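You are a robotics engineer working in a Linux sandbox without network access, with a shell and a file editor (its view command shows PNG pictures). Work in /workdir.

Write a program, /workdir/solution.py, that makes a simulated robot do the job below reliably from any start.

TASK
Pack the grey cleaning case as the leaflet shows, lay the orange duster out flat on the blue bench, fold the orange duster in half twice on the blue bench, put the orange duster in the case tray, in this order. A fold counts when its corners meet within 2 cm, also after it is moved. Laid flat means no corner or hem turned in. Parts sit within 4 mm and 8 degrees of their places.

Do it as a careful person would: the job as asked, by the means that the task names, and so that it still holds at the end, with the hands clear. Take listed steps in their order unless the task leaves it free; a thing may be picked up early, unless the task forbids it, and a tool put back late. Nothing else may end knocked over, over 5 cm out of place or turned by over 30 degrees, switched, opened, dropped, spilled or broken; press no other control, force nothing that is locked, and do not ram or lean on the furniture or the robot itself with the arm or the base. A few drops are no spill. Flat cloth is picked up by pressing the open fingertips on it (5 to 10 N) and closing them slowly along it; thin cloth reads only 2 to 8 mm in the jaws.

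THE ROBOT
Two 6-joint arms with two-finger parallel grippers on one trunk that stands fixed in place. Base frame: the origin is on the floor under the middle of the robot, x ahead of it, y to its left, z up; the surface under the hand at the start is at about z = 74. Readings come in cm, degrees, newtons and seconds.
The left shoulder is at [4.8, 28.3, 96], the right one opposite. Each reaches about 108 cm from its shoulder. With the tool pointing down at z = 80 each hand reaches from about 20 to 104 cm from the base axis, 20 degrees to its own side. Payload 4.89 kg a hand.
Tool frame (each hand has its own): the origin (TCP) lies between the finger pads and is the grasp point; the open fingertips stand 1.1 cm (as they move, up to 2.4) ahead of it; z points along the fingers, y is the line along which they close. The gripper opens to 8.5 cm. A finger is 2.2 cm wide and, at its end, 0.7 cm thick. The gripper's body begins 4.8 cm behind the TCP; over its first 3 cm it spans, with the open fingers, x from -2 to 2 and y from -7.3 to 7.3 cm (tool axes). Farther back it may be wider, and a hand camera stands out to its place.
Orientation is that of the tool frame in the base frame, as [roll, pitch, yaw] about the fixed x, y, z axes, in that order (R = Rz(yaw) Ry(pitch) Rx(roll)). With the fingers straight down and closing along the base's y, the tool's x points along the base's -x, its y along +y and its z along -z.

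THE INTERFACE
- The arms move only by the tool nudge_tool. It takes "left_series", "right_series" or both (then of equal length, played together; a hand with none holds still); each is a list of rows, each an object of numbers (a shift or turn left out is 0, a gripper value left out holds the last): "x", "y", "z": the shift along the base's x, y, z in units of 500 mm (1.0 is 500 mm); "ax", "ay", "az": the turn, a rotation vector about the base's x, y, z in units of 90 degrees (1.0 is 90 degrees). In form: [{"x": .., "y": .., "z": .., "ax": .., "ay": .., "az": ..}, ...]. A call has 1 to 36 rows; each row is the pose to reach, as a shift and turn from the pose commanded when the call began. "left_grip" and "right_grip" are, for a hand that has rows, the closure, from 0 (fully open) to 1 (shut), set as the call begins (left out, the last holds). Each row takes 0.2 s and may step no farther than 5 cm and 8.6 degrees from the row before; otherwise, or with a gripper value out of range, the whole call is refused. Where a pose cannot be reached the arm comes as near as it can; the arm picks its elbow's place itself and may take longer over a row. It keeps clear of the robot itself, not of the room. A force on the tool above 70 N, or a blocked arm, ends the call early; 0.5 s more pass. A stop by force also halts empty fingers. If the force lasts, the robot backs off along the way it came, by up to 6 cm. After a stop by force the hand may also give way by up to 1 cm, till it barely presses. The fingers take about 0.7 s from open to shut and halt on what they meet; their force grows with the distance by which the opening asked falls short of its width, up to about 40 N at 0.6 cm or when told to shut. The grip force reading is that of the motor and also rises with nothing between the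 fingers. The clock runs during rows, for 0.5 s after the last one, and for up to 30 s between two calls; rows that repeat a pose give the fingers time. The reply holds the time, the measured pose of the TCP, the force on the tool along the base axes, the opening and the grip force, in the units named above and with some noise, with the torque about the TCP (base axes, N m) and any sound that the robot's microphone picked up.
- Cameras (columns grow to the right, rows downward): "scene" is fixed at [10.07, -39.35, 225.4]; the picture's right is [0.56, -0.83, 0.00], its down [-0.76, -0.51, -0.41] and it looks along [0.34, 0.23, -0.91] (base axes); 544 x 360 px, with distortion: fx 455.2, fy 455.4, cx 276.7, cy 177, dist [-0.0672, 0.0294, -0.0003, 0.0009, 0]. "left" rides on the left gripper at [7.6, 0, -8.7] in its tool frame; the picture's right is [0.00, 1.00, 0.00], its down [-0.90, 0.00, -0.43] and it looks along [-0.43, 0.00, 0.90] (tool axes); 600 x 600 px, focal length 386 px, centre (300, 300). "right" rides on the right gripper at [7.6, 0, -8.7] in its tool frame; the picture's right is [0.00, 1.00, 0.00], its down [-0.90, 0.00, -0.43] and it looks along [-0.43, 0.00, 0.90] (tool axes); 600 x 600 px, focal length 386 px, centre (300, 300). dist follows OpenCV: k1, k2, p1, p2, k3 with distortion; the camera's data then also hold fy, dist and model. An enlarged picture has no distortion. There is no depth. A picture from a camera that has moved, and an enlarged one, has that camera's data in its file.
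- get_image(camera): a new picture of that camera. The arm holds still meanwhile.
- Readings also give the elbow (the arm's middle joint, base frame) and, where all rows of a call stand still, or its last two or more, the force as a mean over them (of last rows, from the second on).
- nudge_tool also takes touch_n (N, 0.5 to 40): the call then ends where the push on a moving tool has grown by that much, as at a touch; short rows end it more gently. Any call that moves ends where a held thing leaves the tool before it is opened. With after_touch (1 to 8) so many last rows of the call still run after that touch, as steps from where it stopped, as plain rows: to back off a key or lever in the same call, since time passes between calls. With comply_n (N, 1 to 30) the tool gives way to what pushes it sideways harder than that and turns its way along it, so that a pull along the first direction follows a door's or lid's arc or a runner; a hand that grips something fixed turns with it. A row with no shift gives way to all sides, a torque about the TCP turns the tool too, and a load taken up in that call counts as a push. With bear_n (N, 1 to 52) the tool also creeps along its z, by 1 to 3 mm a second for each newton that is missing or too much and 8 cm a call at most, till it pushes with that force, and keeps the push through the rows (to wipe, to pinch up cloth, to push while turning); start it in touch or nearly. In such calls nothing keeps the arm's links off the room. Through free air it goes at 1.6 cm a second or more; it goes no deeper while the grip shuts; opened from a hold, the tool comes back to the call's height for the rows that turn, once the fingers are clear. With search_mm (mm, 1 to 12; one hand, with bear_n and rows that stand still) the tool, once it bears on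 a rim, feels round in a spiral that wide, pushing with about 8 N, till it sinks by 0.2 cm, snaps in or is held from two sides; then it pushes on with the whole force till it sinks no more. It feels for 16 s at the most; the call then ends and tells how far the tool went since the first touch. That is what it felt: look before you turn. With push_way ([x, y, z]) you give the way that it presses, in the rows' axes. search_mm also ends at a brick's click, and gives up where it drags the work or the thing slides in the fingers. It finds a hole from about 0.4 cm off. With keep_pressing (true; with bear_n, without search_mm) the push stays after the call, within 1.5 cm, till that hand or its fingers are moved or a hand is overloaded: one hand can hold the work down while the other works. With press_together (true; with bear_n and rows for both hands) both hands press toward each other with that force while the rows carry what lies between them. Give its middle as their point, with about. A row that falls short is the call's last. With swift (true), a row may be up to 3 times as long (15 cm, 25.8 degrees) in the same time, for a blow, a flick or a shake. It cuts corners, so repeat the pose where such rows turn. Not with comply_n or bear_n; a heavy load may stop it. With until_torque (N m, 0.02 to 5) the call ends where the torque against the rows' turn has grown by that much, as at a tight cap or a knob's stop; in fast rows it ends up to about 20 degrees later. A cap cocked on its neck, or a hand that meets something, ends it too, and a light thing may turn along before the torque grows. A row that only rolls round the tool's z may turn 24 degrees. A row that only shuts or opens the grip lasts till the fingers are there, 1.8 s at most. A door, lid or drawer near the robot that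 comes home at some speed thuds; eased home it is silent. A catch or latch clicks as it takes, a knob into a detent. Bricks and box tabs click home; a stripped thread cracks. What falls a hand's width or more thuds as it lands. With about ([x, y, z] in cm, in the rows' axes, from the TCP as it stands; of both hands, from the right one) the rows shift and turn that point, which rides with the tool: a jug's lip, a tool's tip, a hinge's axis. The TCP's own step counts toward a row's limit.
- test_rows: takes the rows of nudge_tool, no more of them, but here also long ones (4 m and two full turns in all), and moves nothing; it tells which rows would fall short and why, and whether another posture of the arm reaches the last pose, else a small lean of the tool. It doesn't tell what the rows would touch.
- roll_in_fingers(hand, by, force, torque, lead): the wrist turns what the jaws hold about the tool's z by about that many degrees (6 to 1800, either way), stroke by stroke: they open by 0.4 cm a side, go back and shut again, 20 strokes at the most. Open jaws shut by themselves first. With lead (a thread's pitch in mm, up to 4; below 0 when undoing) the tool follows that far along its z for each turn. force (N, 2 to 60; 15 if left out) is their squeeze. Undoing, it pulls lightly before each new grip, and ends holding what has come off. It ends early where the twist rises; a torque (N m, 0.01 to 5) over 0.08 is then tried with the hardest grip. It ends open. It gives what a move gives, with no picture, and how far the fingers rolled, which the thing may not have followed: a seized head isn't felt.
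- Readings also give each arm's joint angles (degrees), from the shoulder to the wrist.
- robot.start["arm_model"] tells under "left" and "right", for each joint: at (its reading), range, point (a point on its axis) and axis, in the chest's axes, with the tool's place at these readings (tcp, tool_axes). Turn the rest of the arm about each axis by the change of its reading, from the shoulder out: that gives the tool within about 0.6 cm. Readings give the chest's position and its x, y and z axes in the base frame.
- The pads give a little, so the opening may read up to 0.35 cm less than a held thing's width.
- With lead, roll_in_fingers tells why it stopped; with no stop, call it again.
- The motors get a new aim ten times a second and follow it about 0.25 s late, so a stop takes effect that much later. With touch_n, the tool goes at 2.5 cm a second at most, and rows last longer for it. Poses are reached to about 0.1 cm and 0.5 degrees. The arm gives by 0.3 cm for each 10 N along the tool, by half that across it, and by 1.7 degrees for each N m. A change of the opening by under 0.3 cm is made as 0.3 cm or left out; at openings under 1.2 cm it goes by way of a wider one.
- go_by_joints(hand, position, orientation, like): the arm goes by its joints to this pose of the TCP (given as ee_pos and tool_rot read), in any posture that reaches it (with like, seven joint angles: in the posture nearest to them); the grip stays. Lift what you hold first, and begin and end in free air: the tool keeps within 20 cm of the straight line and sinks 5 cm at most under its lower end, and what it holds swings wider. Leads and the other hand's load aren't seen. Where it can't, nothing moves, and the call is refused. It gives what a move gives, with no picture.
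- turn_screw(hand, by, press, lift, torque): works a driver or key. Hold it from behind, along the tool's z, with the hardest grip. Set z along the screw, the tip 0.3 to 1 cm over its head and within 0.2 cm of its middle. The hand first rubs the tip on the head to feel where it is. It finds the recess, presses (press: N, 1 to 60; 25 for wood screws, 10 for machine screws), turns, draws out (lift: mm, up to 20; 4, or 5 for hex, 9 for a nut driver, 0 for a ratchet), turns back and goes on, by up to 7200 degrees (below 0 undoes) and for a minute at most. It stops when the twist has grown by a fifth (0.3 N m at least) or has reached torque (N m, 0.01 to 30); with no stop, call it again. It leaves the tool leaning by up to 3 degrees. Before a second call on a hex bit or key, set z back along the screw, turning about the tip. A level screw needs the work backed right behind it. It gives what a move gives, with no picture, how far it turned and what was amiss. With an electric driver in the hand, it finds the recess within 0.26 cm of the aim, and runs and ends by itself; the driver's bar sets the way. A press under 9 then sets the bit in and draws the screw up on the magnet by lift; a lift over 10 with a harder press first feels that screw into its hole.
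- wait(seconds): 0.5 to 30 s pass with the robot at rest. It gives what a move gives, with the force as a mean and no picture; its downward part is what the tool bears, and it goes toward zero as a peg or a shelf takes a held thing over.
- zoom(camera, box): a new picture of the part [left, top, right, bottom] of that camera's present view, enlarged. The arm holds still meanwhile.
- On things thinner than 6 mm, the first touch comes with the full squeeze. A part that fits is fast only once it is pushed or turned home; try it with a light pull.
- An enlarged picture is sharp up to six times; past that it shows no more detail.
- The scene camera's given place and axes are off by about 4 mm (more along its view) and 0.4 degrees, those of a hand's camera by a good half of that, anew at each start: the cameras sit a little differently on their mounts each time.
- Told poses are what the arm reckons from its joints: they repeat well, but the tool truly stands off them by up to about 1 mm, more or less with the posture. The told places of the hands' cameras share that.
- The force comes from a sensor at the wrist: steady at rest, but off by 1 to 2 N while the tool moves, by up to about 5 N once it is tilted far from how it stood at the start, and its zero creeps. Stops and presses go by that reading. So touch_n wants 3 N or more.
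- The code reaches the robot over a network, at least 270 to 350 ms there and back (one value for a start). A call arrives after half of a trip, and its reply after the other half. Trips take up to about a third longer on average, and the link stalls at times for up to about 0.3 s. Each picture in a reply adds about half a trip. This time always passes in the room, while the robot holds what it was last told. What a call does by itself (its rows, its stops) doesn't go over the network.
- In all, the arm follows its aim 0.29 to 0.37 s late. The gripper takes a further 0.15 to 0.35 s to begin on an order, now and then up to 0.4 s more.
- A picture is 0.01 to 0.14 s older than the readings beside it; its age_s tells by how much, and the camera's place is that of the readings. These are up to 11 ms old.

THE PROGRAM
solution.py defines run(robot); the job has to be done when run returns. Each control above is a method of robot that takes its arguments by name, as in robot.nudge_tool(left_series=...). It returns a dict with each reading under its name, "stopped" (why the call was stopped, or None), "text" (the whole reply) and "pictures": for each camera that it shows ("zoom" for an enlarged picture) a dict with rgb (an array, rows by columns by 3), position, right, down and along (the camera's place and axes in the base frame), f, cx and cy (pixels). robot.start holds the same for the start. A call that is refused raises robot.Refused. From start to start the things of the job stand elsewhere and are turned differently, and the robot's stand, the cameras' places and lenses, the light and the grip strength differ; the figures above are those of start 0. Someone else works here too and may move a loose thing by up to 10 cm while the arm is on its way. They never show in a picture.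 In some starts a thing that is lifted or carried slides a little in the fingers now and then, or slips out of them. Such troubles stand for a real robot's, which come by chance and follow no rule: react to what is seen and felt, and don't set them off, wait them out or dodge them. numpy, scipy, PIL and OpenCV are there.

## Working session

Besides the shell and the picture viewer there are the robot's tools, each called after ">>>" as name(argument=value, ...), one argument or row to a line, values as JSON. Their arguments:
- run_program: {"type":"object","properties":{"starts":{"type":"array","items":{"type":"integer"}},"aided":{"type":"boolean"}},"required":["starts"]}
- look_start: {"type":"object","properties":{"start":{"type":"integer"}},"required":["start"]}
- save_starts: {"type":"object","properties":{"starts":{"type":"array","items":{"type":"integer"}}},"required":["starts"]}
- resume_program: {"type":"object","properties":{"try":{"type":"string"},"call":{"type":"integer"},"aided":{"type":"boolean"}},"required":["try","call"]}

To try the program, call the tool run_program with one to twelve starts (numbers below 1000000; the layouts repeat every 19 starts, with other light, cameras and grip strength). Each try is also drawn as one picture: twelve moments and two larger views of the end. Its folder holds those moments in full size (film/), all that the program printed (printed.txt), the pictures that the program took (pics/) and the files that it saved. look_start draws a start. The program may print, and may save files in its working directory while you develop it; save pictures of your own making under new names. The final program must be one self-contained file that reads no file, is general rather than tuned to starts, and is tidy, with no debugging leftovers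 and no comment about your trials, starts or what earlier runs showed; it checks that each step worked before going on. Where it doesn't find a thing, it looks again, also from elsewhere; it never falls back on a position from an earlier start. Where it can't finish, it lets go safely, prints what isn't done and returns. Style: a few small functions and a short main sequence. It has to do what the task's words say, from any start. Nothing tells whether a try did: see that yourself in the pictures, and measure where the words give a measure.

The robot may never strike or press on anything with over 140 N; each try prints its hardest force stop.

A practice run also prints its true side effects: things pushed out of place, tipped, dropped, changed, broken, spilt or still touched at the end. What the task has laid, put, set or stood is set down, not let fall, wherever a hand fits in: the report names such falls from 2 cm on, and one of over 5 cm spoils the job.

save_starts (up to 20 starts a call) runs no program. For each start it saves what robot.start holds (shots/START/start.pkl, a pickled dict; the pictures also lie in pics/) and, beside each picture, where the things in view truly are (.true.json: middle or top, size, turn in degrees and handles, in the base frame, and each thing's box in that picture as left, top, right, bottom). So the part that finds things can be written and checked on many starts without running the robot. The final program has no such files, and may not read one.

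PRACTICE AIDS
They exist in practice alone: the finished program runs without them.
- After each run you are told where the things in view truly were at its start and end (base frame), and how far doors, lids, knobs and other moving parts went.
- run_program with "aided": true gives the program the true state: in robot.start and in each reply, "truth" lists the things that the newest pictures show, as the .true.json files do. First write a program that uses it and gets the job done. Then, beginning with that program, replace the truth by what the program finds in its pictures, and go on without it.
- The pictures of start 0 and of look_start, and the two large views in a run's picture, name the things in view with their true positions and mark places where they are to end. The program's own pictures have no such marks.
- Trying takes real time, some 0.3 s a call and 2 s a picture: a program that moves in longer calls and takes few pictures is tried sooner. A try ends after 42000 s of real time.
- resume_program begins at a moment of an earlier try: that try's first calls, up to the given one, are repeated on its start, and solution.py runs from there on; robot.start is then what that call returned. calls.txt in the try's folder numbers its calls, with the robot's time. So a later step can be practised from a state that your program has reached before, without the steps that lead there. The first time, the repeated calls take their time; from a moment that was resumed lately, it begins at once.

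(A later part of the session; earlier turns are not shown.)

```bash
cd /workdir/dev; cat p1_see.py
```

```text
# ---------------------------------------------------------------- the parts and the case

# sections: (from, to, radius, colours) up from the foot; mark: its telling colour and that colour's height;
# socket: its place along the row; hole: the socket's half widths; hold: the fingertips' height on it.
Part = namedtuple("Part", "name sections mark socket hole hold")
CAN, TUBE, JAR, BRUSH, BOTTLE, VIAL = PARTS = (
    Part("contact cleaner can", ((0, 9.1, 2.25, (RED,)), (9.1, 9.55, 2.2, (WHITE,)), (9.55, 12.45, 2.05, (RED,))),
         (RED, 8.0), 9.65, (2.35, 2.35), 7.5),
    Part("swab tube", ((0, 7.6, 1.25, (GREEN,)), (7.6, 8.8, 1.36, (WHITE,))),
         (GREEN, 3.8), 5.05, (1.35, 1.35), 6.2),
    Part("polish jar", ((0, 4.2, 2.0, (YELLOW,)), (4.2, 5.5, 2.08, (DARK, WHITE))),
         (YELLOW, 2.1), 0.7, (2.1, 2.1), 3.5),
    Part("dusting brush", ((0, 8.5, 0.65, (DARK,)), (8.5, 10.05, 0.6, (WHITE, DARK)), (10.05, 12.2, 0.5, (YELLOW,))),
         (YELLOW, 11.1), -3.3, (0.7, 0.9), 7.0),
    Part("spirit bottle", ((0, 5.7, 1.7, (WHITE,)), (5.7, 8.2, 0.9, (BLUE,))),
         (BLUE, 7.3), -6.9, (1.8, 1.8), 3.7),
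    Part("dial oil vial", ((0, 5.1, 0.85, (BROWN, DARK, ORANGE)), (5.1, 7.8, 0.63, (DARK,))),
         (BROWN, 4.2), -10.6, (0.94, 0.94), 3.6),
)
CASE_SIZE, TRAY_SIZE = np.array([28.0, 25.0]), np.array([20.0, 24.2])
CASE_TOP, SOCKET_FLOOR, TRAY_FLOOR = BENCH_Z + 3.6, BENCH_Z + 0.55, BENCH_Z + 0.4
SOCKET_ROW, TRAY_MIDDLE = 10.3, -3.6

# Where a part is: the middle of its foot and the direction to its cap.
Place = namedtuple("Place", "foot axis")


def length(part):
    return part.sections[-1][1]


def radius(part):
    return 0.8 if part is BRUSH else max(section[2] for section in part.sections)


def stands(place):
    return place.axis[2] > 0.7


def middle(part, place):
    return place.foot + place.axis * length(part) / 2


def either_way(part, place):
    """The place, and for a lying part also the same place end for end."""
    return [place] if stands(place) else [place, Place(place.foot + place.axis * length(part), -place.axis)]


def solids(part, place, extra=0.0):
    """The rim points of each of the part's sections."""
    first = unit(np.cross(place.axis, [0.1, 0.2, 0.3]))
    rim = ring(24)[:, :2] @ np.array([first, np.cross(place.axis, first)])
    return [np.concatenate([place.foot + level * place.axis + (size + extra) * rim
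                            for level in (low - extra, high + extra)]) for low, high, size, _ in part.sections]


def colour_worth(colours):
    """What each colour counts where a section of these colours should show."""
    worth = np.zeros(GREY + 1)
    worth[[BENCH, GREY]] = -0.4, 0.2 if DARK in colours else -0.6
    worth[list(colours)] = 1
    return worth


def likeness(view, part, place):
    """How well the picture shows the part there (up to 1), and how much of it is in view."""
    bodies = solids(part, place)
    outline = view.pixels(np.concatenate(bodies))
    halo = max(int(0.35 * view.focal / norm(view.position - place.foot)), 5)
    low = np.maximum(outline.min(axis=0) - halo - 1, 0).astype(int)
    high = np.minimum(outline.max(axis=0) + halo + 2, view.colours.shape[::-1]).astype(int)
    if (high - low < 3).any():
        return 0.0, 0.0
    seen = view.colours[low[1]:high[1], low[0]:high[0]]
    drawn = np.zeros_like(seen)
    level = (view.position - place.foot) @ place.axis
    for index in np.argsort([-abs(level - (section[0] + section[1]) / 2) for section in part.sections]):
        view.fill(drawn, bodies[index], index + 2, low)
    fringe, around = (cv2.dilate(drawn, np.ones((2 * size + 1,) * 2, np.uint8)) > 0 for size in (1, halo))
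    drawn[around & ~fringe] = 1
    counts = np.bincount((drawn * 11 + seen).ravel(), minlength=55).reshape(5, 11)[1:len(bodies) + 2]
    counts[:, UNSEEN] = 0
    areas = counts.sum(axis=1) + 1e-6
    right = np.array([row @ colour_worth(section[3]) for row, section in zip(counts[1:], part.sections)])
    weights = areas[1:] ** 0.5
    alone = counts[0, [BENCH, GREY]].sum() / areas[0]
    score = (right / areas[1:]) @ weights / weights.sum() * (0.15 + 0.85 * alone)
    return score, min(areas[1:].sum() / cv2.contourArea(cv2.convexHull(outline.astype(np.float32))), 1.0)


def joint_likeness(views, part, place):
    scores, shares = np.transpose([likeness(view, part, place) for view in views])
    return scores @ shares / max(shares.sum(), 0.7)


def best_likeness(views, part, place):
    """The joint likeness, allowing each camera to be off by a few millimetres."""
    shifts = [Place(place.foot + [x, y, 0], place.axis) for x, y in product((-0.3, -0.15, 0, 0.15, 0.3), repeat=2)]
    scores, shares = np.transpose([max(likeness(view, part, shifted) for shifted in shifts) for view in views])
    return scores @ shares / max(shares.sum(), 0.7)


def fit_part(views, part, place, halvings, free=False):
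    """Move a guessed place over the bench, or `free` in space, till it fits best; returns score and place."""
    centre = middle(part, place)

    def placed(values):
        axis = Rotation.from_rotvec(values[3:], degrees=True).apply(place.axis)
        return Place(centre + values[:3] - axis * length(part) / 2, axis)

    steps = [0.6, 0.6, 0.6 * free, 8 * free, 8 * free, 0 if stands(place) else 6]
    best, values = climb(lambda trial: joint_likeness(views, part, placed(trial)), np.zeros(6), steps, halvings)
    return best, placed(values)


def guesses(view, part, floor):
    """For each patch of the part's telling colour, a list of standing places and one of lying places."""
    colour, level = part.mark
    blur = 0.3 * radius(part) * view.focal / (view.position[2] - floor)
    patch = cv2.GaussianBlur((view.colours == colour).astype(np.float32), (0, 0), blur) > 0.25
    for pixel in cv2.connectedComponentsWithStats(patch.astype(np.uint8))[3][1:]:
        yield [Place(at(view.on_level(pixel, floor + level + more), floor), UP) for more in (-1.5, 0, 1.5)]
        yield [Place(view.on_level(pixel, floor + radius(part)) - axis * level, axis) for axis in ring(36)]


def find_part(views, part, allowed, free=False):
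    """The part's best fit (score, place) in these pictures; `allowed` tells where its middle may be."""
    fits = []
    for view, floor in product(views, (BENCH_Z, CASE_TOP)[:1 + free]):
        groups = [[place for place in group if allowed(middle(part, place))] for group in guesses(view, part, floor)]
        for group in list(filter(None, groups))[:24]:
            fits.append(fit_part(views, part, max(group, key=lambda place: likeness(view, part, place)[0]), 1))
    places = [fit_part(views, part, place, 3, free)[1]
              for _, rough in sorted(fits, key=lambda fit: -fit[0])[:3] for place in either_way(part, rough)]
    score, place = max(((best_likeness(views, part, place), place) for place in places),
                       key=lambda fit: fit[0], default=(0, None))
    log(f"find {part.name} {score:.2f}", place and np.round([*middle(part, place), *place.axis], 1))
    return score, place


def blank_out(view, part, place):
    """Hide a known part, so that it is not taken for another."""
    for body in solids(part, place, 0.3):
        view.fill(view.colours, body, UNSEEN)


def in_case(case, points):
    """Base-frame places of points given from the case's middle; case is (x, y, yaw)."""
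    return turn("z", case[2]).apply(points) + at(case, 0)


def over_case(case, points, size=CASE_SIZE, centre=0.0):
    """Whether the points lie over the case, or over another rectangle of it."""
    local = (np.asarray(points)[..., :2] - case[:2]) @ turn("z", case[2]).as_matrix()[:2, :2]
    return (abs(local - [centre, 0]) < size / 2).all(axis=-1)


def seat(case, part):
    """The part's place in its socket."""
    return Place(in_case(case, [SOCKET_ROW, part.socket, SOCKET_FLOOR]), UP)


def shows_seated(view, case, part):
    """Whether the part's telling colour shows above its socket."""
    colour, level = part.mark
    level = max(level, CASE_TOP - SOCKET_FLOOR + 0.6)
    size = next(size for _, high, size, _ in part.sections if high > level)
    flank = seat(case, part).foot + level * UP + 0.9 * size * ring(24)
    share = np.mean(view.sample(view.colours, flank + [[[0, 0, -0.3]], [[0, 0, 0]], [[0, 0, 0.3]]]) == colour)
    log(f"seated {part.name} {share:.2f}")
    return share > 0.08


def socket_rims(parts):
    """Points on the sockets' rims, from the case's middle, and their outward directions."""
    points, outward = [], []
    for part in parts:
        if part is BRUSH:
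            normals = np.repeat(ring(4), 3, axis=0)
            offsets = normals * [*part.hole, 0] + np.cross(UP, normals) * np.tile([-0.35, 0, 0.35], 4)[:, None]
        else:
            normals = ring(40)
            offsets = normals * part.hole[0]
        points.append(offsets + [SOCKET_ROW, part.socket, CASE_TOP])
        outward.append(normals)
    return np.concatenate(points), np.concatenate(outward)


def rim_contrast(view, case, parts, width):
    """How much lighter the case is just outside the sockets' rims than just inside."""
    points, outward = socket_rims(parts)
    outer, inner = (view.sample(view.grey, in_case(case, points + sign * width * outward), 1) for sign in (1, -1))
    usable = (view.sample(view.colours, in_case(case, points + width * outward)) != UNSEEN) & (inner > 0)
    return float(np.mean(np.clip((outer - inner) / (outer + 5), -0.3, 0.3) * usable))


def rim_edges(view, case, parts):
    """Pixels at which the sockets' rims show, with the rim points they belong to."""
    points, outward = socket_rims(parts)
    steps = np.arange(-0.25, 0.251, 0.01)
    lines = in_case(case, (points[:, None] + steps[:, None] * outward[:, None]).reshape(-1, 3))
    lines = lines.reshape(len(points), -1, 3)
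    grey = view.sample(view.grey, lines, 1)
    rise = (grey[:, 10:] - grey[:, :-10]) / (grey[:, -8:].mean(axis=1, keepdims=True) + 5)
    peak = rise.max(axis=1, keepdims=True)
    weights = np.maximum(rise - 0.7 * peak, 0) + 1e-9
    offsets = weights @ steps[5:-5] / weights.sum(axis=1)
    good = (peak[:, 0] > 0.09) & (peak[:, 0] < 0.75) & (abs(offsets) < 0.17)
    good &= (view.sample(view.colours, lines) != UNSEEN).all(axis=1)
    return view.pixels(in_case(case, points + offsets[:, None] * outward))[good], points[good], outward[good]


def rim_errors(view, edges, case):
    pixels, points, outward = edges
    seen = view.on_level(pixels, CASE_TOP)
    return np.sum((seen - in_case(case, points)) * turn("z", case[2]).apply(outward), axis=1)


def fit_case(view, guess, parts, span=1.5):
    """The case's place from the rims of these parts' empty sockets, and the rims' contrast."""
    pivot = np.array([SOCKET_ROW, np.mean([part.socket for part in parts]), 0])
    start = in_case(guess, pivot)[:2]

    def placed(values):
        return np.array([*(values[:2] - turn("z", values[2]).apply(pivot)[:2]), values[2]])

    shifts = np.arange(-span, span + 0.01, 0.25)
    grid = [np.array([*start, guess[2]]) + (x, y, 0) for x, y in product(shifts, shifts)]
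    values = max(grid, key=lambda trial: rim_contrast(view, placed(trial), parts, 0.2))
    turning = 1.5 if len(parts) > 1 else 0
    for width in (0.2, 0.1):
        _, values = climb(lambda trial: rim_contrast(view, placed(trial), parts, width),
                          values, [width, width, turning], 2)
    for _ in range(2):
        edges = rim_edges(view, placed(values), parts)
        if len(edges[0]) < 8:
            return guess, 0.0
        values = least_squares(lambda trial: np.append(rim_errors(view, edges, placed(trial)),
                                                       0.03 * (trial[2] - guess[2])),
                               values, loss="soft_l1", f_scale=0.02).x
    return placed(values), rim_contrast(view, placed(values), parts, 0.1)


def calibrate(views, case):
    """The camera's true mounting and the case's place, from the sockets seen from several poses."""
    edges = [rim_edges(view, fit_case(view, case, PARTS)[0], PARTS) for view in views]

    def errors(values):
        for view in views:
            view.remount(values[:6])
        misses = np.concatenate([rim_errors(view, edge, values[6:]) for view, edge in zip(views, edges)])
        return np.append(0.05 * np.arctan(misses / 0.05), 0.25 * values[:6])

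    fit = least_squares(errors, [0] * 6 + [*case])
    log("calibration", np.round(fit.x, 3), np.std(fit.fun), np.mean(fit.fun), len(fit.fun))
    return fit.x[:6], fit.x[6:]


class Plan:
    """A grid of cells on a level plane, to lay pictures out as seen from above."""

    def __init__(self, low=(20, -85), high=(110, 80), cell=0.5):
        self.low, self.cell = np.array(low, float), cell
        self.cells = np.stack(np.meshgrid(*(np.arange(a, b, cell) for a, b in zip(low, high)), indexing="ij"), axis=-1)

    def points(self, z):
        return np.dstack([self.cells, np.full(self.cells.shape[:2], z)])

    def colours(self, views, z):
        return np.array([view.sample(view.colours, self.points(z)) for view in views])

    def value(self, image, points):
        index = np.clip(np.rint((np.asarray(points)[..., :2] - self.low) / self.cell), 0, np.array(image.shape) - 1)
        return image[tuple(np.moveaxis(index.astype(int), -1, 0))]

    def outline(self, points):
        """The cells inside the convex outline of these points."""
        index = np.rint((np.asarray(points)[:, :2] - self.low) / self.cell).astype(np.int32)
        return cv2.fillConvexPoly(np.zeros(self.cells.shape[:2], np.uint8), cv2.convexHull(index[:, ::-1].copy()), 1) > 0

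    def opened(self, mask, size):
        """The mask without what is narrower than size."""
        return cv2.morphologyEx(mask.astype(np.uint8), cv2.MORPH_OPEN, np.ones((int(size / self.cell) | 1,) * 2)) > 0

    def distance(self, mask):
        """How far each cell is from the mask."""
        return distance_transform_edt(~mask) * self.cell if mask.any() else np.full(mask.shape, 99.0)


def largest(mask):
    """The largest connected patch of the mask."""
    count, labels, stats, _ = cv2.connectedComponentsWithStats(mask.astype(np.uint8))
    return labels == 1 + np.argmax(stats[1:, cv2.CC_STAT_AREA]) if count > 1 else mask


def find_case(view):
    """The case's rough place from a picture that shows all of it, or None."""
    plan = Plan(cell=0.4)
    colours = plan.colours([view], CASE_TOP - 1)[0]
    offsets = Plan((-22, -22), (22.2, 22.2), plan.cell).cells
    fits = []
    for yaw in range(-40, 41, 2):
        inside, around = (over_case(np.array([0, 0, yaw]), offsets, CASE_SIZE + extra) for extra in (0.5, 4))
        seen, dark, seen_around, bare = (
            cv2.filter2D(mask.astype(np.float32), -1, zone / zone.sum()) for mask, zone in (
                (colours != UNSEEN, inside), (np.isin(colours, (DARK, GREY)), inside),
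                (colours != UNSEEN, around & ~inside), (colours == BENCH, around & ~inside)))
        merit = dark / np.maximum(seen, 0.85) * bare / np.maximum(seen_around, 0.7)
        fits.append((merit.max(), *plan.cells.reshape(-1, 2)[np.argmax(merit)], yaw))
    log("find case", np.round(max(fits), 2))
    return np.array(max(fits)[1:]) if max(fits)[0] > 0.55 else None


def mark_case(view, case):
    """Tell the case's plain grey from the darker things on it."""
    plain = (view.colours == DARK) & over_case(case, view.ground(CASE_TOP - 1), CASE_SIZE + 1)
    if plain.any():
        view.colours[plain & (view.grey > 0.68 * np.median(view.grey[plain]))] = GREY


class Survey:
    """The bench top, the loose parts on it and the room around them, from pictures taken high up."""

    def __init__(self, views, case, parts):
        self.plan = plan = Plan()
        self.case = case
        bare = (plan.colours(views, BENCH_Z) == BENCH).any(axis=0)
        top = plan.outline(plan.cells[largest(plan.opened(bare, 2.5)) | over_case(case, plan.cells, CASE_SIZE + 6)])
        self.inside = plan.distance(~top) - plan.distance(top)
        self.walls = over_case(case, plan.cells) & ~over_case(case, plan.cells, TRAY_SIZE - 0.6, TRAY_MIDDLE)
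        self.places = {part: seat(case, part) for part in PARTS if part not in parts}
        for view in views:
            self.tidy(view, None)
        for part in parts:
            score, place = find_part(views, part, lambda point: plan.value(self.inside, point) > -1.5)
            if score > 0.43:
                self.places[part] = place
                for view in views:
                    blank_out(view, part, place)
        covered = ~bare & (plan.colours(views, BENCH_Z) != UNSEEN).any(axis=0)
        self.taken = plan.opened(covered & (self.inside > 1) & ~over_case(case, plan.cells, CASE_SIZE + 4), 1.5)

    def tidy(self, view, wanted):
        """Hide in a picture the room beyond the bench, the duster and the known parts but the wanted one."""
        beyond = self.plan.value(self.inside, view.ground(BENCH_Z)) < 0.8
        view.colours[beyond & np.isin(view.colours, (DARK, BROWN, WHITE, ORANGE))] = UNSEEN
        kernel = np.ones((int(view.focal / (view.position[2] - BENCH_Z)) * 2 + 1,) * 2, np.uint8)
        duster = cv2.dilate(cv2.erode((view.colours == ORANGE).astype(np.uint8), kernel), kernel, iterations=2)
        view.colours[(duster > 0) & np.isin(view.colours, (ORANGE, BROWN))] = BENCH
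        mark_case(view, self.case)
        for part in self.places.keys() - {wanted}:
            blank_out(view, part, self.places[part])
        return view

    def footprint(self, part):
        return self.plan.outline(np.concatenate(solids(part, self.places[part])))

    def room(self, part, low=False):
        """How far each cell is from the things other than this part; `low` counts the case's walls too."""
        taken = self.taken | self.walls & low
        for other in self.places.keys() - {part}:
            taken |= self.footprint(other)
        return self.plan.distance(taken)
```

```bash
cd /workdir/dev; cat p2_pack.py; cat table.py; cat /tmp/table.py /tmp/seq.py /tmp/fl.sh /tmp/pics.sh /tmp/rd.py mk.sh
```

```text
# ---------------------------------------------------------------- packing

TRAVEL_Z = 91.0
LOOKOUT_Z = 116.0
HOVER = 2.7
YAW_RANGE = {"left": (-150, 110), "right": (-110, 150)}
# Lookouts of the left and the right hand, from the case's middle.
SURVEY_SPOTS = (((-8, 66), (-6, 18)), ((2, 46), (4, 4)), ((-18, 80), (-14, 34)), ((16, 74), (12, 36)))


def parked(hand, case):
    return (at([46, 50], LOOKOUT_Z) if hand == "left" else in_case(case, [-10, -10, LOOKOUT_Z])), tool()


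def withdraw(rig):
    """Draw low hands back along their fingers, to above everything on the bench."""
    for hand in HANDS:
        position, rotation = rig.pose(hand)
        if position[2] < TRAVEL_Z + 5:
            back = position - rotation.apply([0, 0, 9])
            rig.go(hand, (back, rotation), (at(back, max(back[2], TRAVEL_Z + 8)), rotation))


def locate_case(rig, empty):
    """Look for the case from above with the right hand; the sockets of these parts are empty."""
    for spot in ((48, -36), (58, -30), (44, -44), (54, -20)):
        rig.go("right", (at(spot, LOOKOUT_Z), tool()), settle=1)
        view = rig.look("right")
        case = find_case(view)
        if case is not None:
            return fit_case(view, case, empty)[0] if empty else case
    raise Failed("the case is not in sight")


def calibrate_on_case(rig, case):
    """Measure the right camera's mounting on the empty sockets; returns the case's refined place."""
    views = []
    for yaw, offset in ((-70, (0, -3, 20)), (0, (2, 0, 14)), (90, (0, 8, 22)), (90, (-6, 4, 12))):
        pose = in_case(case, np.add([SOCKET_ROW, 0, CASE_TOP], offset)), tool(case[2] + yaw)
        rig.go("right", pose, settle=1)
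        views.append(rig.look_at("right", in_case(case, socket_rims(PARTS)[0]), 45))
    rig.mount["right"], case = calibrate(views, case)
    return case


def survey(rig, case, parts, first):
    """Look over the bench with both hands, from more places until the first of the parts is found."""
    views = []
    withdraw(rig)
    for spots in np.roll(SURVEY_SPOTS, -first, axis=0):
        rig.move({hand: [(at(case[:2] + spot, LOOKOUT_Z), tool())] for hand, spot in zip(HANDS, spots)},
                 gaps=dict.fromkeys(HANDS, OPEN), settle=1)
        views += [rig.look(hand) for hand in HANDS]
        found = find_case(views[-1]) if spots[1][1] < 20 else None
        if found is not None and norm(found[:2] - case[:2]) > 2:
            case = locate_case(rig, parts)
        seen = Survey(deepcopy(views), case, parts)
        if parts[0] in seen.places:
            return seen
    raise Failed(f"the {parts[0].name} is not in sight")


def grasp_pose(part, place, yaw, along):
    """The tool pose that takes a standing part by its top, or a lying one `along` from its foot."""
    if stands(place):
        rotation, tips = swing(UP, place.axis) * tool(yaw), place.foot + part.hold * place.axis
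    else:
        flat = bearing(place.axis)
        rotation = swing(heading(flat), place.axis) * tool(yaw + wrap(flat - yaw, 180))
        tips = place.foot + along * place.axis + rotation.apply([0, 0, min(radius(part) - 0.25, 1.2)])
    return tips - rotation.apply([0, 0, tip_length(2 * radius(part))]), rotation


def overhead(part, place, yaw):
    """The tool pose that has the camera above the part, with all of it in view."""
    return at(middle(part, place) + (7.6 if stands(place) else 4.5) * heading(yaw), TRAVEL_Z), tool(yaw)


def choose_grasp(seen, hand, part, options):
    """Of these (yaw, along), the first within reach that leaves the fingers room, or None."""
    place, ranked = seen.places[part], []
    room = seen.room(part, low=not stands(place))
    for rank, (yaw, along) in enumerate(options):
        position, rotation = grasp_pose(part, place, yaw, along)
        span = radius(part) + np.array([0.8, 1.5, 3.0, 4.5])
        gaps = seen.plan.value(room, position + np.outer([span, -span], rotation.apply([0, 1, 0]))).reshape(2, 4)
        if (YAW_RANGE[hand][0] < yaw < YAW_RANGE[hand][1] and reaches(hand, position, rotation)
                and reaches(hand, *overhead(part, place, yaw)) and gaps[:, :2].min() > 0.6
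                and (hand == "right" or position[1] > seen.case[1])):
            ranked.append((min(gaps.min(), 3.0) - 0.02 * rank, yaw, along))
    return max(ranked)[1:] if ranked else None


def free_spot(seen, part):
    """A clear spot on the bench near the case that both hands reach."""
    room = np.minimum(seen.room(part, low=True), seen.inside + 2) * ~over_case(seen.case, seen.plan.cells)
    spots = seen.plan.points(BENCH_Z)[::4, ::4].reshape(-1, 3)
    merit = np.minimum(room[::4, ::4].ravel(), 10) - 0.1 * norm(spots - in_case(seen.case, [0, 22, BENCH_Z]))
    return next(spot for spot in spots[np.argsort(-merit)]
                if reaches("right", spot + 3 * UP, tool()) and reaches("left", at(spot + [2, -9, 0], TRAVEL_Z), tool(-90)))


def holds_part(rig, hand):
    return hand in rig.held and 0.7 < rig.gap(hand) < 5


def hold(rig, hand, part, place):
    """Shut the fingers on a part at this place, and note how it sits in them."""
    rig.grip({hand: 0}, rows=2)
    position, rotation = rig.pose(hand)
    rig.held[hand] = Place(rotation.inv().apply(place.foot - position), rotation.inv().apply(place.axis))
    log("gripped", rig.gap(hand), rig.state[f"{hand}_gripper_force"])
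    if not holds_part(rig, hand):
        raise Failed(f"the {hand} hand missed the {part.name}")


def held_place(rig, hand):
    position, rotation = rig.pose(hand)
    return Place(position + rotation.apply(rig.held[hand].foot), rotation.apply(rig.held[hand].axis))


def with_foot_at(rig, hand, foot, rotation):
    """The tool pose that brings the held part's foot there."""
    return foot - rotation.apply(rig.held[hand].foot), rotation


def carry(rig, hand, part, *feet, rotation=None, **options):
    """Take the held part's foot through these points."""
    rotation = rig.rotation(hand) if rotation is None else rotation
    stopped = rig.go(hand, *(with_foot_at(rig, hand, foot, rotation) for foot in feet), **options)
    if not holds_part(rig, hand) or stopped and "touch_n" not in options:
        raise Failed(f"the {part.name} did not get where it was carried")


def low_way(seen, part, start, end):
    """Points for the held part's foot: close over the bench, around or else over what is in the way."""
    room, clearance = seen.room(part), 5.0 if stands(start) else 12.0
    aside, ways = unit(np.cross(UP, end - start.foot)), []
    count = int(norm(end - start.foot) / 8) + 1
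    for detour in (0, 5, -5, 10, -10):
        via = (start.foot + end) / 2 + detour * aside
        way = np.concatenate([np.linspace(start.foot, via, count, endpoint=False), np.linspace(via, end, count + 1)])
        levels = np.where(over_case(seen.case, way, CASE_SIZE + 5), CASE_TOP + HOVER, BENCH_Z + HOVER)
        levels[seen.plan.value(room, way) < clearance] = BENCH_Z + 11
        way[:, 2] = maximum_filter(levels, 3)
        cost = way[:, 2].mean() + 0.05 * abs(detour) + 9 * (detour != 0 and seen.plan.value(seen.inside, via) < 10)
        ways.append((cost, way))
    way = min(ways, key=lambda option: option[0])[1]
    way[:2, 2] = np.maximum(way[:2, 2], start.foot[2] + 1)
    return way[[0, *range(len(way))]]


def transport(rig, hand, part, seen, feet, rotation):
    """Lift the held part and take its foot through these points."""
    way = low_way(seen, part, held_place(rig, hand), feet[0])
    turns = [tool(*angles) for angles in np.linspace(tool_angles(hand, rig.rotation(hand)), tool_angles(hand, rotation), len(way))]
    poses = [with_foot_at(rig, hand, *step) for step in [*zip(way, turns), *product(feet, [rotation])]]
    if rig.go(hand, *poses, settle=1) or not holds_part(rig, hand):
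        raise Failed(f"the {part.name} did not get where it was carried")


def release(rig, hand, part):
    rig.grip({hand: 2 * radius(part) + 1.6}, rows=2)
    del rig.held[hand]
    rig.shift(hand, rig.rotation(hand).apply([0, 0, -10]))


def set_down(rig, hand, part, seen):
    """Put the held part on a clear spot; a lying part ends with its top toward the right."""
    spot, axis = free_spot(seen, part), rig.held[hand].axis
    if axis[2] > -0.7:
        rotation = tool(90 * np.sign(axis[0]))
        spot = spot + radius(part) * UP - rotation.apply(axis) * length(part) / 2
    else:
        rotation = tool(30, 60) if part is BRUSH else tool()
    transport(rig, hand, part, seen, [spot + HOVER * UP], rotation)
    carry(rig, hand, part, spot - 0.8 * UP, touch_n=3.5)
    release(rig, hand, part)


def take(rig, hand, part, seen, grasp):
    """Look closely at the part and grip it where it rests."""
    place = seen.places[part]
    position, rotation = overhead(part, place, grasp[0])
    rig.move({hand: [(position + 10 * UP, rotation), (position, rotation)],
              OTHER[hand]: [parked(OTHER[hand], seen.case)] * 2}, settle=1)
    view = seen.tidy(rig.look_at(hand, np.concatenate(solids(part, place)), 45), part)
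    (score, place), *reversed_fit = (fit_part([view], part, guess, 6) for guess in either_way(part, place))
    log(f"close look {part.name} {score:.2f}", np.round([*middle(part, place), bearing(place.axis)], 2), [round(f[0], 2) for f in reversed_fit])
    if score < max([0.4] + [fit[0] for fit in reversed_fit]):
        raise Failed(f"the {part.name} is not where it was thought to be")
    position, rotation = grasp_pose(part, place, *grasp)
    depth = length(part) - part.hold if stands(place) else 2 * radius(part)
    clear = position - rotation.apply([0, 0, depth + 1])
    rig.go(hand, (at(clear, max(clear[2], TRAVEL_Z - 2)), rotation), (clear, rotation),
           gap=2 * radius(part) + 1.8, settle=2)
    rig.go(hand, (position, rotation), touch_n=4)
    if norm(rig.position(hand) - position) > 0.9:
        raise Failed(f"something is in the way at the {part.name}")
    hold(rig, hand, part, place)
    if part is BRUSH and not stands(place) and rig.gap(hand) > 1.4:
        hold(rig, hand, part, Place(place.foot - 0.2 * UP, place.axis))


def inspect(rig, hand, part, seen):
    """Find the part's place in space from two close pictures, as it may lean or lie on something."""
    centre, views = middle(part, seen.places[part]), []
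    rig.go(OTHER[hand], parked(OTHER[hand], seen.case))
    for offset in ([-10, 0, 7], [0, 8 * np.sign(-centre[1]), 7]):
        position, rotation = overhead(part, seen.places[part], 0)
        rig.go(hand, (position + offset, rotation), settle=1)
        views.append(seen.tidy(rig.look(hand), part))
    score, place = find_part(views, part, lambda point: norm(point - centre) < 12, free=True)
    if score < 0.35:
        raise Failed(f"the {part.name} is no longer where it was")
    if place.axis[2] > 0.99 or abs(place.axis[2]) < 0.12:
        axis = UP if stands(place) else heading(bearing(place.axis))
        place = Place(middle(part, place) - axis * length(part) / 2, axis)
    seen.places[part] = place


def drag_clear(rig, hand, part, seen):
    """Draw a lying part away from what it lies against, with the fingertips on it."""
    place = seen.places[part]
    top = middle(part, place) + (radius(part) + tip_length(0)) * UP
    across = unit(np.cross(UP, place.axis))
    way = max((across, -across), key=lambda way: seen.plan.value(seen.room(part, low=True), top + 2.5 * way))
    rotation = tool(wrap(bearing(across), 180))
    rig.go(hand, (at(top, TRAVEL_Z + 4), rotation), (top + 2 * UP, rotation), gap=0)
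    rig.go(hand, (top - UP, rotation), touch_n=3)
    rig.shift(hand, 4 * way, speed=4, bear_n=3)


def relay(rig, part, seen):
    """Move the part to where it can be taken better."""
    place = seen.places[part]
    if stands(place):
        options = [(yaw, 0) for yaw in sorted(range(-90, 91, 15), key=abs)]
    else:
        options = [(wrap(bearing(place.axis) + flip), length(part) * share)
                   for share in (0.45, 0.3, 0.6, 0.15, 0.7) for flip in (0, 180)]
    for hand in HANDS:
        grasp = choose_grasp(seen, hand, part, options)
        if grasp:
            take(rig, hand, part, seen, grasp)
            return set_down(rig, hand, part, seen)
    if stands(place):
        raise Failed(f"the {part.name} is out of reach")
    drag_clear(rig, nearer_hand(middle(part, place)), part, seen)


def nearer_hand(point):
    return "left" if point[1] > 0 else "right"


def hand_over(rig, part, seen):
    """Pass a part that the left hand took lying to the right hand, which takes it by its top."""
    foot = free_spot(seen, part) + [0, 4, 11]
    transport(rig, "left", part, seen, [foot], tool(-90))
    axis, rotation = tool(90, 45).apply(-UP), tool(90, 45)
    rig.move({"left": [with_foot_at(rig, "left", foot, tool(-90, 45))],
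              "right": [(foot + (length(part) + 8) * axis, rotation)]}, gaps={"right": 2 * radius(part) + 2.4})
    if not holds_part(rig, "left"):
        raise Failed(f"the {part.name} slipped out of the left hand")
    place = held_place(rig, "left")
    position = place.foot + place.axis * (part.hold + tip_length(2 * radius(part)))
    rig.go("right", (position + (length(part) - part.hold + 1) * axis, rotation), settle=1)
    if rig.go("right", (position, rotation), touch_n=5):
        raise Failed(f"the {part.name} sits askew in the left hand")
    hold(rig, "right", part, place)
    release(rig, "left", part)
    foot = held_place(rig, "right").foot
    rig.move({"left": [parked("left", seen.case)], "right": [with_foot_at(rig, "right", foot, tool(90))]})


def lower_into_socket(rig, part, foot, rotation):
    """Lower the held part till it touches, feel for the socket if it has stopped too high; returns where its foot is."""
    carry(rig, "right", part, at(foot, CASE_TOP + HOVER - 0.4), rotation=rotation, settle=1)
    carry(rig, "right", part, foot - 1.2 * UP, rotation=rotation, touch_n=4)
    touched = held_place(rig, "right").foot[2]
    log("lowered", part.name, np.round(held_place(rig, "right").foot - foot, 2), rig.state["right_force"])
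    if touched > SOCKET_FLOOR + 1.2:
        rig.grip({"right": 0}, rows=3, bear_n=8, search_mm=10)
        log("searched", np.round(held_place(rig, "right").foot - foot, 2))
        if held_place(rig, "right").foot[2] > max(SOCKET_FLOOR + 1.2, touched - 2.2):
            raise Failed(f"the {part.name} did not go into its socket")
    return held_place(rig, "right").foot


def insert(rig, part, seen):
    """Carry the part over its socket, look again, seat it and see that it stands there."""
    yaw = 0 if part is BRUSH and rig.gap("right") > 1.4 else 90
    way = [(SOCKET_ROW - 7, 12), (SOCKET_ROW - 7, part.socket), (SOCKET_ROW, part.socket)]
    way = way[int(over_case(seen.case, held_place(rig, "right").foot)):]
    transport(rig, "right", part, seen, [in_case(seen.case, [*point, CASE_TOP + HOVER]) for point in way],
              tool(yaw + seen.case[2]))
    view = seen.tidy(rig.look("right"), part)
    blank_out(view, part, held_place(rig, "right"))
    case, contrast = fit_case(view, seen.case, PARTS[PARTS.index(part):][:3])
    log("case", np.round(case, 2), round(contrast, 2), truth("grey cleaning case") and truth("grey cleaning case")["centre"])
    if contrast > 0.1:
        seen.case = case
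    foot = seat(seen.case, part).foot
    seen.case = seen.case + at(lower_into_socket(rig, part, foot, tool(yaw + seen.case[2])) - foot, 0)
    release(rig, "right", part)
    rig.go("right", (at(foot - 12 * heading(seen.case[2]), TRAVEL_Z + 6), tool()), gap=OPEN, settle=1)
    if not shows_seated(rig.look("right"), seen.case, part):
        raise Failed(f"the {part.name} does not stand in its socket")


def pack_part(rig, part, seen, careful):
    """One step toward packing the part; returns whether it is in."""
    if careful or over_case(seen.case, middle(part, seen.places[part]), CASE_SIZE + 4):
        inspect(rig, nearer_hand(seen.places[part].foot), part, seen)
    place = seen.places[part]
    if stands(place):
        hand, options = "right", [(yaw, 0) for yaw in sorted(range(-45, 140, 15), key=lambda yaw: abs(yaw - 85))]
    else:
        hand, options = "left", [(bearing(place.axis), along) for along in (2.5, 1.5, 3.5) if along < part.hold - 1.9]
    grasp = choose_grasp(seen, hand, part, options)
    log("grasp", hand, grasp)
    if grasp is None:
        relay(rig, part, seen)
        return False
    take(rig, hand, part, seen, grasp)
    if hand == "left":
        hand_over(rig, part, seen)
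    insert(rig, part, seen)
    return True


def put_back(rig, part, seen):
    """After a failed step: set down the part, if a hand still holds it."""
    for hand in ("right", "left"):
        if holds_part(rig, hand):
            try:
                set_down(rig, hand, part, seen)
            except Failed:
                pass
    rig.held.clear()


def pack(rig):
    """Put the parts in their sockets in the leaflet's order; returns the case's place."""
    case = calibrate_on_case(rig, locate_case(rig, PARTS))
    for index, part in enumerate(PARTS):
        failures = 0
        for _ in range(12):
            seen = survey(rig, case, PARTS[index:], failures // 2)
            try:
                packed = pack_part(rig, part, seen, failures % 3 == 2)
            except Failed as failure:
                log("FAILED:", failure, rig.gap("left"), rig.gap("right"))
                put_back(rig, part, seen)
                packed, failures = False, failures + 1
            case = seen.case
            if packed:
                break
        else:
            raise Failed(f"the {part.name} is not packed")
    return case

TABLE = {692.9: ([53.36, -28.92, -0.4], [0.143, -0.053, -0.132, 0.189, -0.078, 0.174], [35.0, 18.08035723, 74.0]), 511.9: ([68.38, -33.91, -0.11], [-0.08, 0.019, -0.024, 0.498, 0.123, -0.05], [50.0, 13.09364789, 74.0])}
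def from_table(robot):
    case, mount, edge = TABLE[min(TABLE, key=lambda c: abs(c - robot.start["clock"]))]
    rig, edge = resumed(robot, mount), np.array(edge)
    return rig, Site(np.array(case), edge + [18.5, 0, 0], edge)
import sys,re,glob
# table.py RUN:CALL ... -> dev/table.py
out={}
for a in sys.argv[1:]:
    run,call=a.split(':')
    src=run
    clock=float(next(l for l in open(f'/workdir/runs/{run}/calls.txt') if l.split()[0]==call).split()[1])
    t=open(f'/workdir/runs/{src}/log.txt').read()
    m=re.search(r'PACKED \[(.*?)\] (\[.*\])',t); e=re.search(r'edge \[(.*?)\]',t)
    out[clock]=([float(x) for x in m[1].split()],eval(m[2]),[float(x) for x in e[1].split()])
open('/workdir/dev/table.py','w').write('\nTABLE = '+repr(out)+'''
def from_table(robot):
    case, mount, edge = TABLE[min(TABLE, key=lambda c: abs(c - robot.start["clock"]))]
    rig, edge = resumed(robot, mount), np.array(edge)
    return rig, Site(np.array(case), edge + [18.5, 0, 0], edge)
''')
import sys,re,glob
for run in sorted(glob.glob(f'/workdir/runs/{sys.argv[1]}_*')):
    out=[]
    for l in open(run+'/log.txt'):
        n=re.search(r'#(\d+)',l)[1]; b=l.split('] ',1)[1]
        if b.startswith('duster'):
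            m=re.search(r"'open', ([\d.]+)",b); out.append(m[1] if m else b.split()[1])
        elif b.startswith('hem') and len(b)>14: out.append('h')
        elif b.startswith('worst'): out.append('W'+'/'.join(x for x in re.findall(r'\d+\.\d?',b) if float(x)>1.1))
        elif b.startswith('REC'): p=b.split(); out.append(f'<{p[2]} {p[3] if p[2]!="flat" else ""}#{n}>')
        elif b.startswith('FAILED') and out: out.append('F('+b[12:24]+')#'+n)
        elif b.startswith('STOP') and out: out.append('S#'+n)
        elif b.startswith('pinched'):
            g=re.findall(r"\], ([\d.]+),",b)
            if any(float(x)<0.135 for x in g): out.append('x')
    print(run[-2:],' '.join(out))
#!/bin/bash
sed -n '/\] duster /,$p' /workdir/runs/$1/log.txt | sed -E 's/ r[0-9]+\]/]/; s/^\[[0-9]+s (#[0-9]+)\]/\1/; s/np.float64//g' | tr -d "'," | cut -c1-${2:-230}
#!/bin/bash
# pics.sh run cols size [first] : montage of the try's pictures
cd /workdir; python3 dev/mont.py a $2 $3 $(ls runs/$1/pics/*.png | sed -n "${4:-1},${5:-\$}p")
import sys,re
def load(run):
    d={};n=None
    for l in open(f'/workdir/runs/{run}/texts.txt'):
        m=re.match(r'#(\d+) (.*)',l)
        if m: n=int(m[1]); d[n]={}; l=m[2]
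        if ': ' in l:
            k,v=l.strip().split(': ',1); d[n][k]=v
        if l.startswith('stopped'): d[n]['stop']=l.strip()[:70]
    return d
def show(run,a,b):
    d=load(run)
    for n in range(a,b+1):
        r=d.get(n,{})
        if 'clock' in r: print(n,r['clock'],*[f"{h[0].upper()} {r[h+'_ee_pos']} y{r[h+'_tool_rot'].split(',')[-1][:-1]} F{r[h+'_force']} g{r[h+'_finger_gap']}/{r[h+'_gripper_force']}".replace(', ',' ') for h in('left','right')],r.get('stop',''))
if __name__=='__main__': show(sys.argv[1],int(sys.argv[2]),int(sys.argv[3]))
#!/bin/bash
cd /workdir/dev; cat p0_core.py p1_see.py p2_pack.py p3_cloth.py p4_fold.py devlog.py "$@" > ../solution.py; python3 -m py_compile ../solution.py && wc -l ../solution.py
```

```bash
cd /workdir; python3 /tmp/seq.py 052; echo; python3 /tmp/seq.py 045; echo; cat dev/old_p3_c8.txt | sed -n '/^def facing_grips/,$p' | head -120
```

```text
19 0.22 0.32 0.48 h x 0.46 h 0.59 h 0.86 h 0.87 h 0.81 1.0 <flat #226> 0.5 <one 1.5#243> 0.27 <two 1.9#256> 0.29 <tray 4.1#271> 0.29 0.34 0.56 h 0.69 h 0.74 h 0.88 h 0.81 0.99 <flat #363> 0.5 <one 1.5#380> 0.27 <two 7.1#395> 0.28 <tray 3.8#410>
20 0.24 0.29 0.31 0.56 h 0.85 h 0.8 0.99 W1.7 0.83 1.0 W1.8 0.83 0.99 W1.6 0.84 1.0 W1.5 0.84
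23 0.2 0.5 h 0.74 h 0.77 0.99 <flat #181> 0.49 <one 2.5#198> 0.26 <two 4.0#212> S#219 F(duster slipp)#219 0.26 0.26 0.45 h 0.96 W1.8 0.81 0.97 W1.8 0.83 0.98 W1.5 0.83 0.98 W1.5 0.83 0.98 W1.6 0.83 0.98 W1.5
24 0.2 0.47 h 0.47 h 0.83 h 0.8 1.0 W1.5 0.81 1.0 W1.5 0.82 1.0 W1.5 0.82 1.0 W1.6 0.81 1.0 W1.5
25 0.23 0.39 h 0.63 h 0.87 h 0.93 W1.8 0.83 1.0 <flat #237> 0.53 <one 0.5#254> 0.26 <two 3.1#270> 0.25 <tray 2.6#287> 0.25 0.42 h x 0.5 h 0.85 h 0.82 1.0 <flat #353> 0.52 <one 2.8#370> 0.27 <two 3.6#384> 0.27 <tray 2.5#399>
26 0.26 0.34 0.74 h 0.9 W1.2/1.4 0.8 0.98 <flat #193> 0.52 <one 7.0#210> 0.3 <two 4.2#224> 0.31 <tray 8.6#241> 0.31 0.31 0.26 0.58 h 0.59 h 0.71 h 0.89 W2.8 0.8 0.98 W2. 0.82 0.98 W1.9/2.2 0.8 0.98 W1.8/2.3 0.82
27 0.23 0.36 0.39 h 0.58 h x 0.49 h 0.46 h S#218 F(hands do not)#218 0.46 0.43 h 0.35 0.53 h 0.61 h 0.91 W2./2.2 0.78 1.0 W1.8
28 0.26 0.5 h x 0.47 h 0.82 h 0.78 0.99 <flat #223> 0.49 <one 0.8#240> 0.25 <two 1.5#254> 0.26 <tray 2.1#269> 0.26 0.3 0.38 h 0.81 h 0.79 1.0 <flat #332> 0.5 <one 1.1#349> 0.29 <two 8.9#363> 0.28 <tray 6.0#378>
30 
32 0.29 0.42 h x 0.39 h 0.5 h 0.82 h 0.8 0.98 <flat #211> 0.5 <one 1.5#228> 0.26 <two 2.3#244> 0.27 <tray 2.9#261> 0.27 0.28 0.57 h 0.89 h 0.79 0.98 <flat #320> 0.51 <one 1.7#337> 0.27 <two 3.5#350> 0.27 <tray 3.3#367>
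34 0.23 0.41 h x x 0.84 h 0.79 1.0 <flat #196> 0.53 <one 2.2#213> 0.27 <two 2.9#227> 0.28 <tray 2.8#244> 0.28 0.37 x 0.35 0.45 h x 0.6 h 0.53 h 0.48 h 0.62 x 0.48 h 0.43 h 0.77 h 0.8 0.98 W1.6 0.8
36 0.25 0.32 0.33 0.52 h 0.78 h 0.81 1.0 <flat #202> 0.51 <one 2.1#219> 0.27 <two 2.8#235> 0.26 <tray 1.3#250> 0.26 0.31 0.41 h 0.41 h S#289 x x x F(fingers did )#299 0.41 h x x x F(fingers did )#315 0.42 h x x 0.69 h 0.78 x 0.6 h 0.61 h 0.81 h 0.89 W1.5/1.7 0.76 0.98 <flat #440> 0.5 <one 2.3#457> 0.27 <two 3.0#471> 0.28 <tray 3.9#486>

19 0.22 0.37 0.74 h x 0.97 <flat #156> 0.5 <one 0.8#173> 0.26 <two 1.2#189> 0.26 <tray 2.3#207> 0.26 0.34 0.29 0.41 h
20 0.24 0.63 h 0.91 h S#151 x F(fingers did )#153 S#156 0.89 h F(hands do not)#161 0.89 h x F(duster slipp)#176 0.22 0.42 h x F(duster slipp)#198 0.34 0.62 h 0.75 0.98 h 0.86 1.0 h 0.87 0.99 h x F(fingers did )#293 0.94 h 0.82 0.98 0.54 h 0.9 h
23 0.2 0.42 h 0.43 h x F(fingers did )#166 0.36 x F(fingers did )#175 0.32 x F(fingers did )#185 0.33 x F(fingers did )#201 0.33 x F(fingers did )#217 0.33 x F(fingers did )#231 0.33 x F(fingers did )#245 0.33 x F(fingers did )#261 0.33 x F(fingers did )#275 0.33 x F(fingers did )#289 0.33 x F(fingers did )#303 0.33 x F(fingers did )#319 0.33 x F(fingers did )#335 0.33 x F(fingers did )#349
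24 0.2 S#172 0.49 h 0.41 x F(fingers did )#196 S#199 0.41 x F(fingers did )#208 S#211 0.41 x F(fingers did )#220 0.41 x F(fingers did )#232 S#235 0.41 x F(fingers did )#244 0.41 x F(fingers did )#256 0.41 x F(fingers did )#268 0.41 x F(fingers did )#280 0.41 x F(fingers did )#292 0.41 x F(fingers did )#304 0.41 x F(fingers did )#316 0.41 x F(fingers did )#328 0.41 x F(fingers did )#340 S#343 0.41 x F(fingers did )#352
25 0.23 0.3 0.41 h 0.43 h x 0.61 0.85 h x F(fingers did )#218 0.82 h x F(fingers did )#229 0.8 h 0.93 h 0.84 0.99 <flat #271> 0.51 <one 1.3#288> F(hands do not)#289 0.51 h 0.57 0.59 h x F(fingers did )#325 0.55 h 0.6 0.63 h x 0.93 h x F(duster slipp)#375 0.25 0.37 x F(fingers did )#395 0.37 0.44 h 0.47 0.95 h 0.95 h 0.86 1.0 <flat #471> 0.51 <one 1.0#489> F(hands do not)#490 0.51 h x F(fingers did )#497 0.48 h 0.85 0.99 <flat #525> 0.52 <one 0.6#543> F(hands do not)#544
26 0.26 0.62 h 0.76 h x F(fingers did )#163 0.74 h x F(fingers did )#174 0.7 h 0.84 1.0 <flat #202> 0.5 <one 0.7#219> 0.27 <two 3.3#233> 0.27 <tray 1.9#249> 0.27 x
27 0.23 0.35 0.24 0.42 h 0.45 h 0.39 h 0.3 F(hands do not)#241 0.3 F(hands do not)#249 0.3 F(hands do not)#257 0.3 F(hands do not)#265 0.3 F(hands do not)#273 0.3 F(hands do not)#281 0.3 F(hands do not)#289 0.3 F(hands do not)#297 0.3 F(hands do not)#305 0.3 F(hands do not)#313
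28 0.26 0.58 h
30 
32 0.29 0.45 h 0.41 h 0.58 h x F(fingers did )#181 0.58 h 0.92 h x F(fingers did )#207 0.9 h 0.93 0.45 h 0.21 0.44 h
34 0.23 0.6 h 0.63 h x F(fingers did )#178 0.63 h 0.81 0.99 <flat #208> 0.5 <one 0.7#225> 0.26 <two 1.5#241> 0.28 <tray 2.9#257> 0.28
36 0.25 0.45 h 0.58 h x F(fingers did )#456
```

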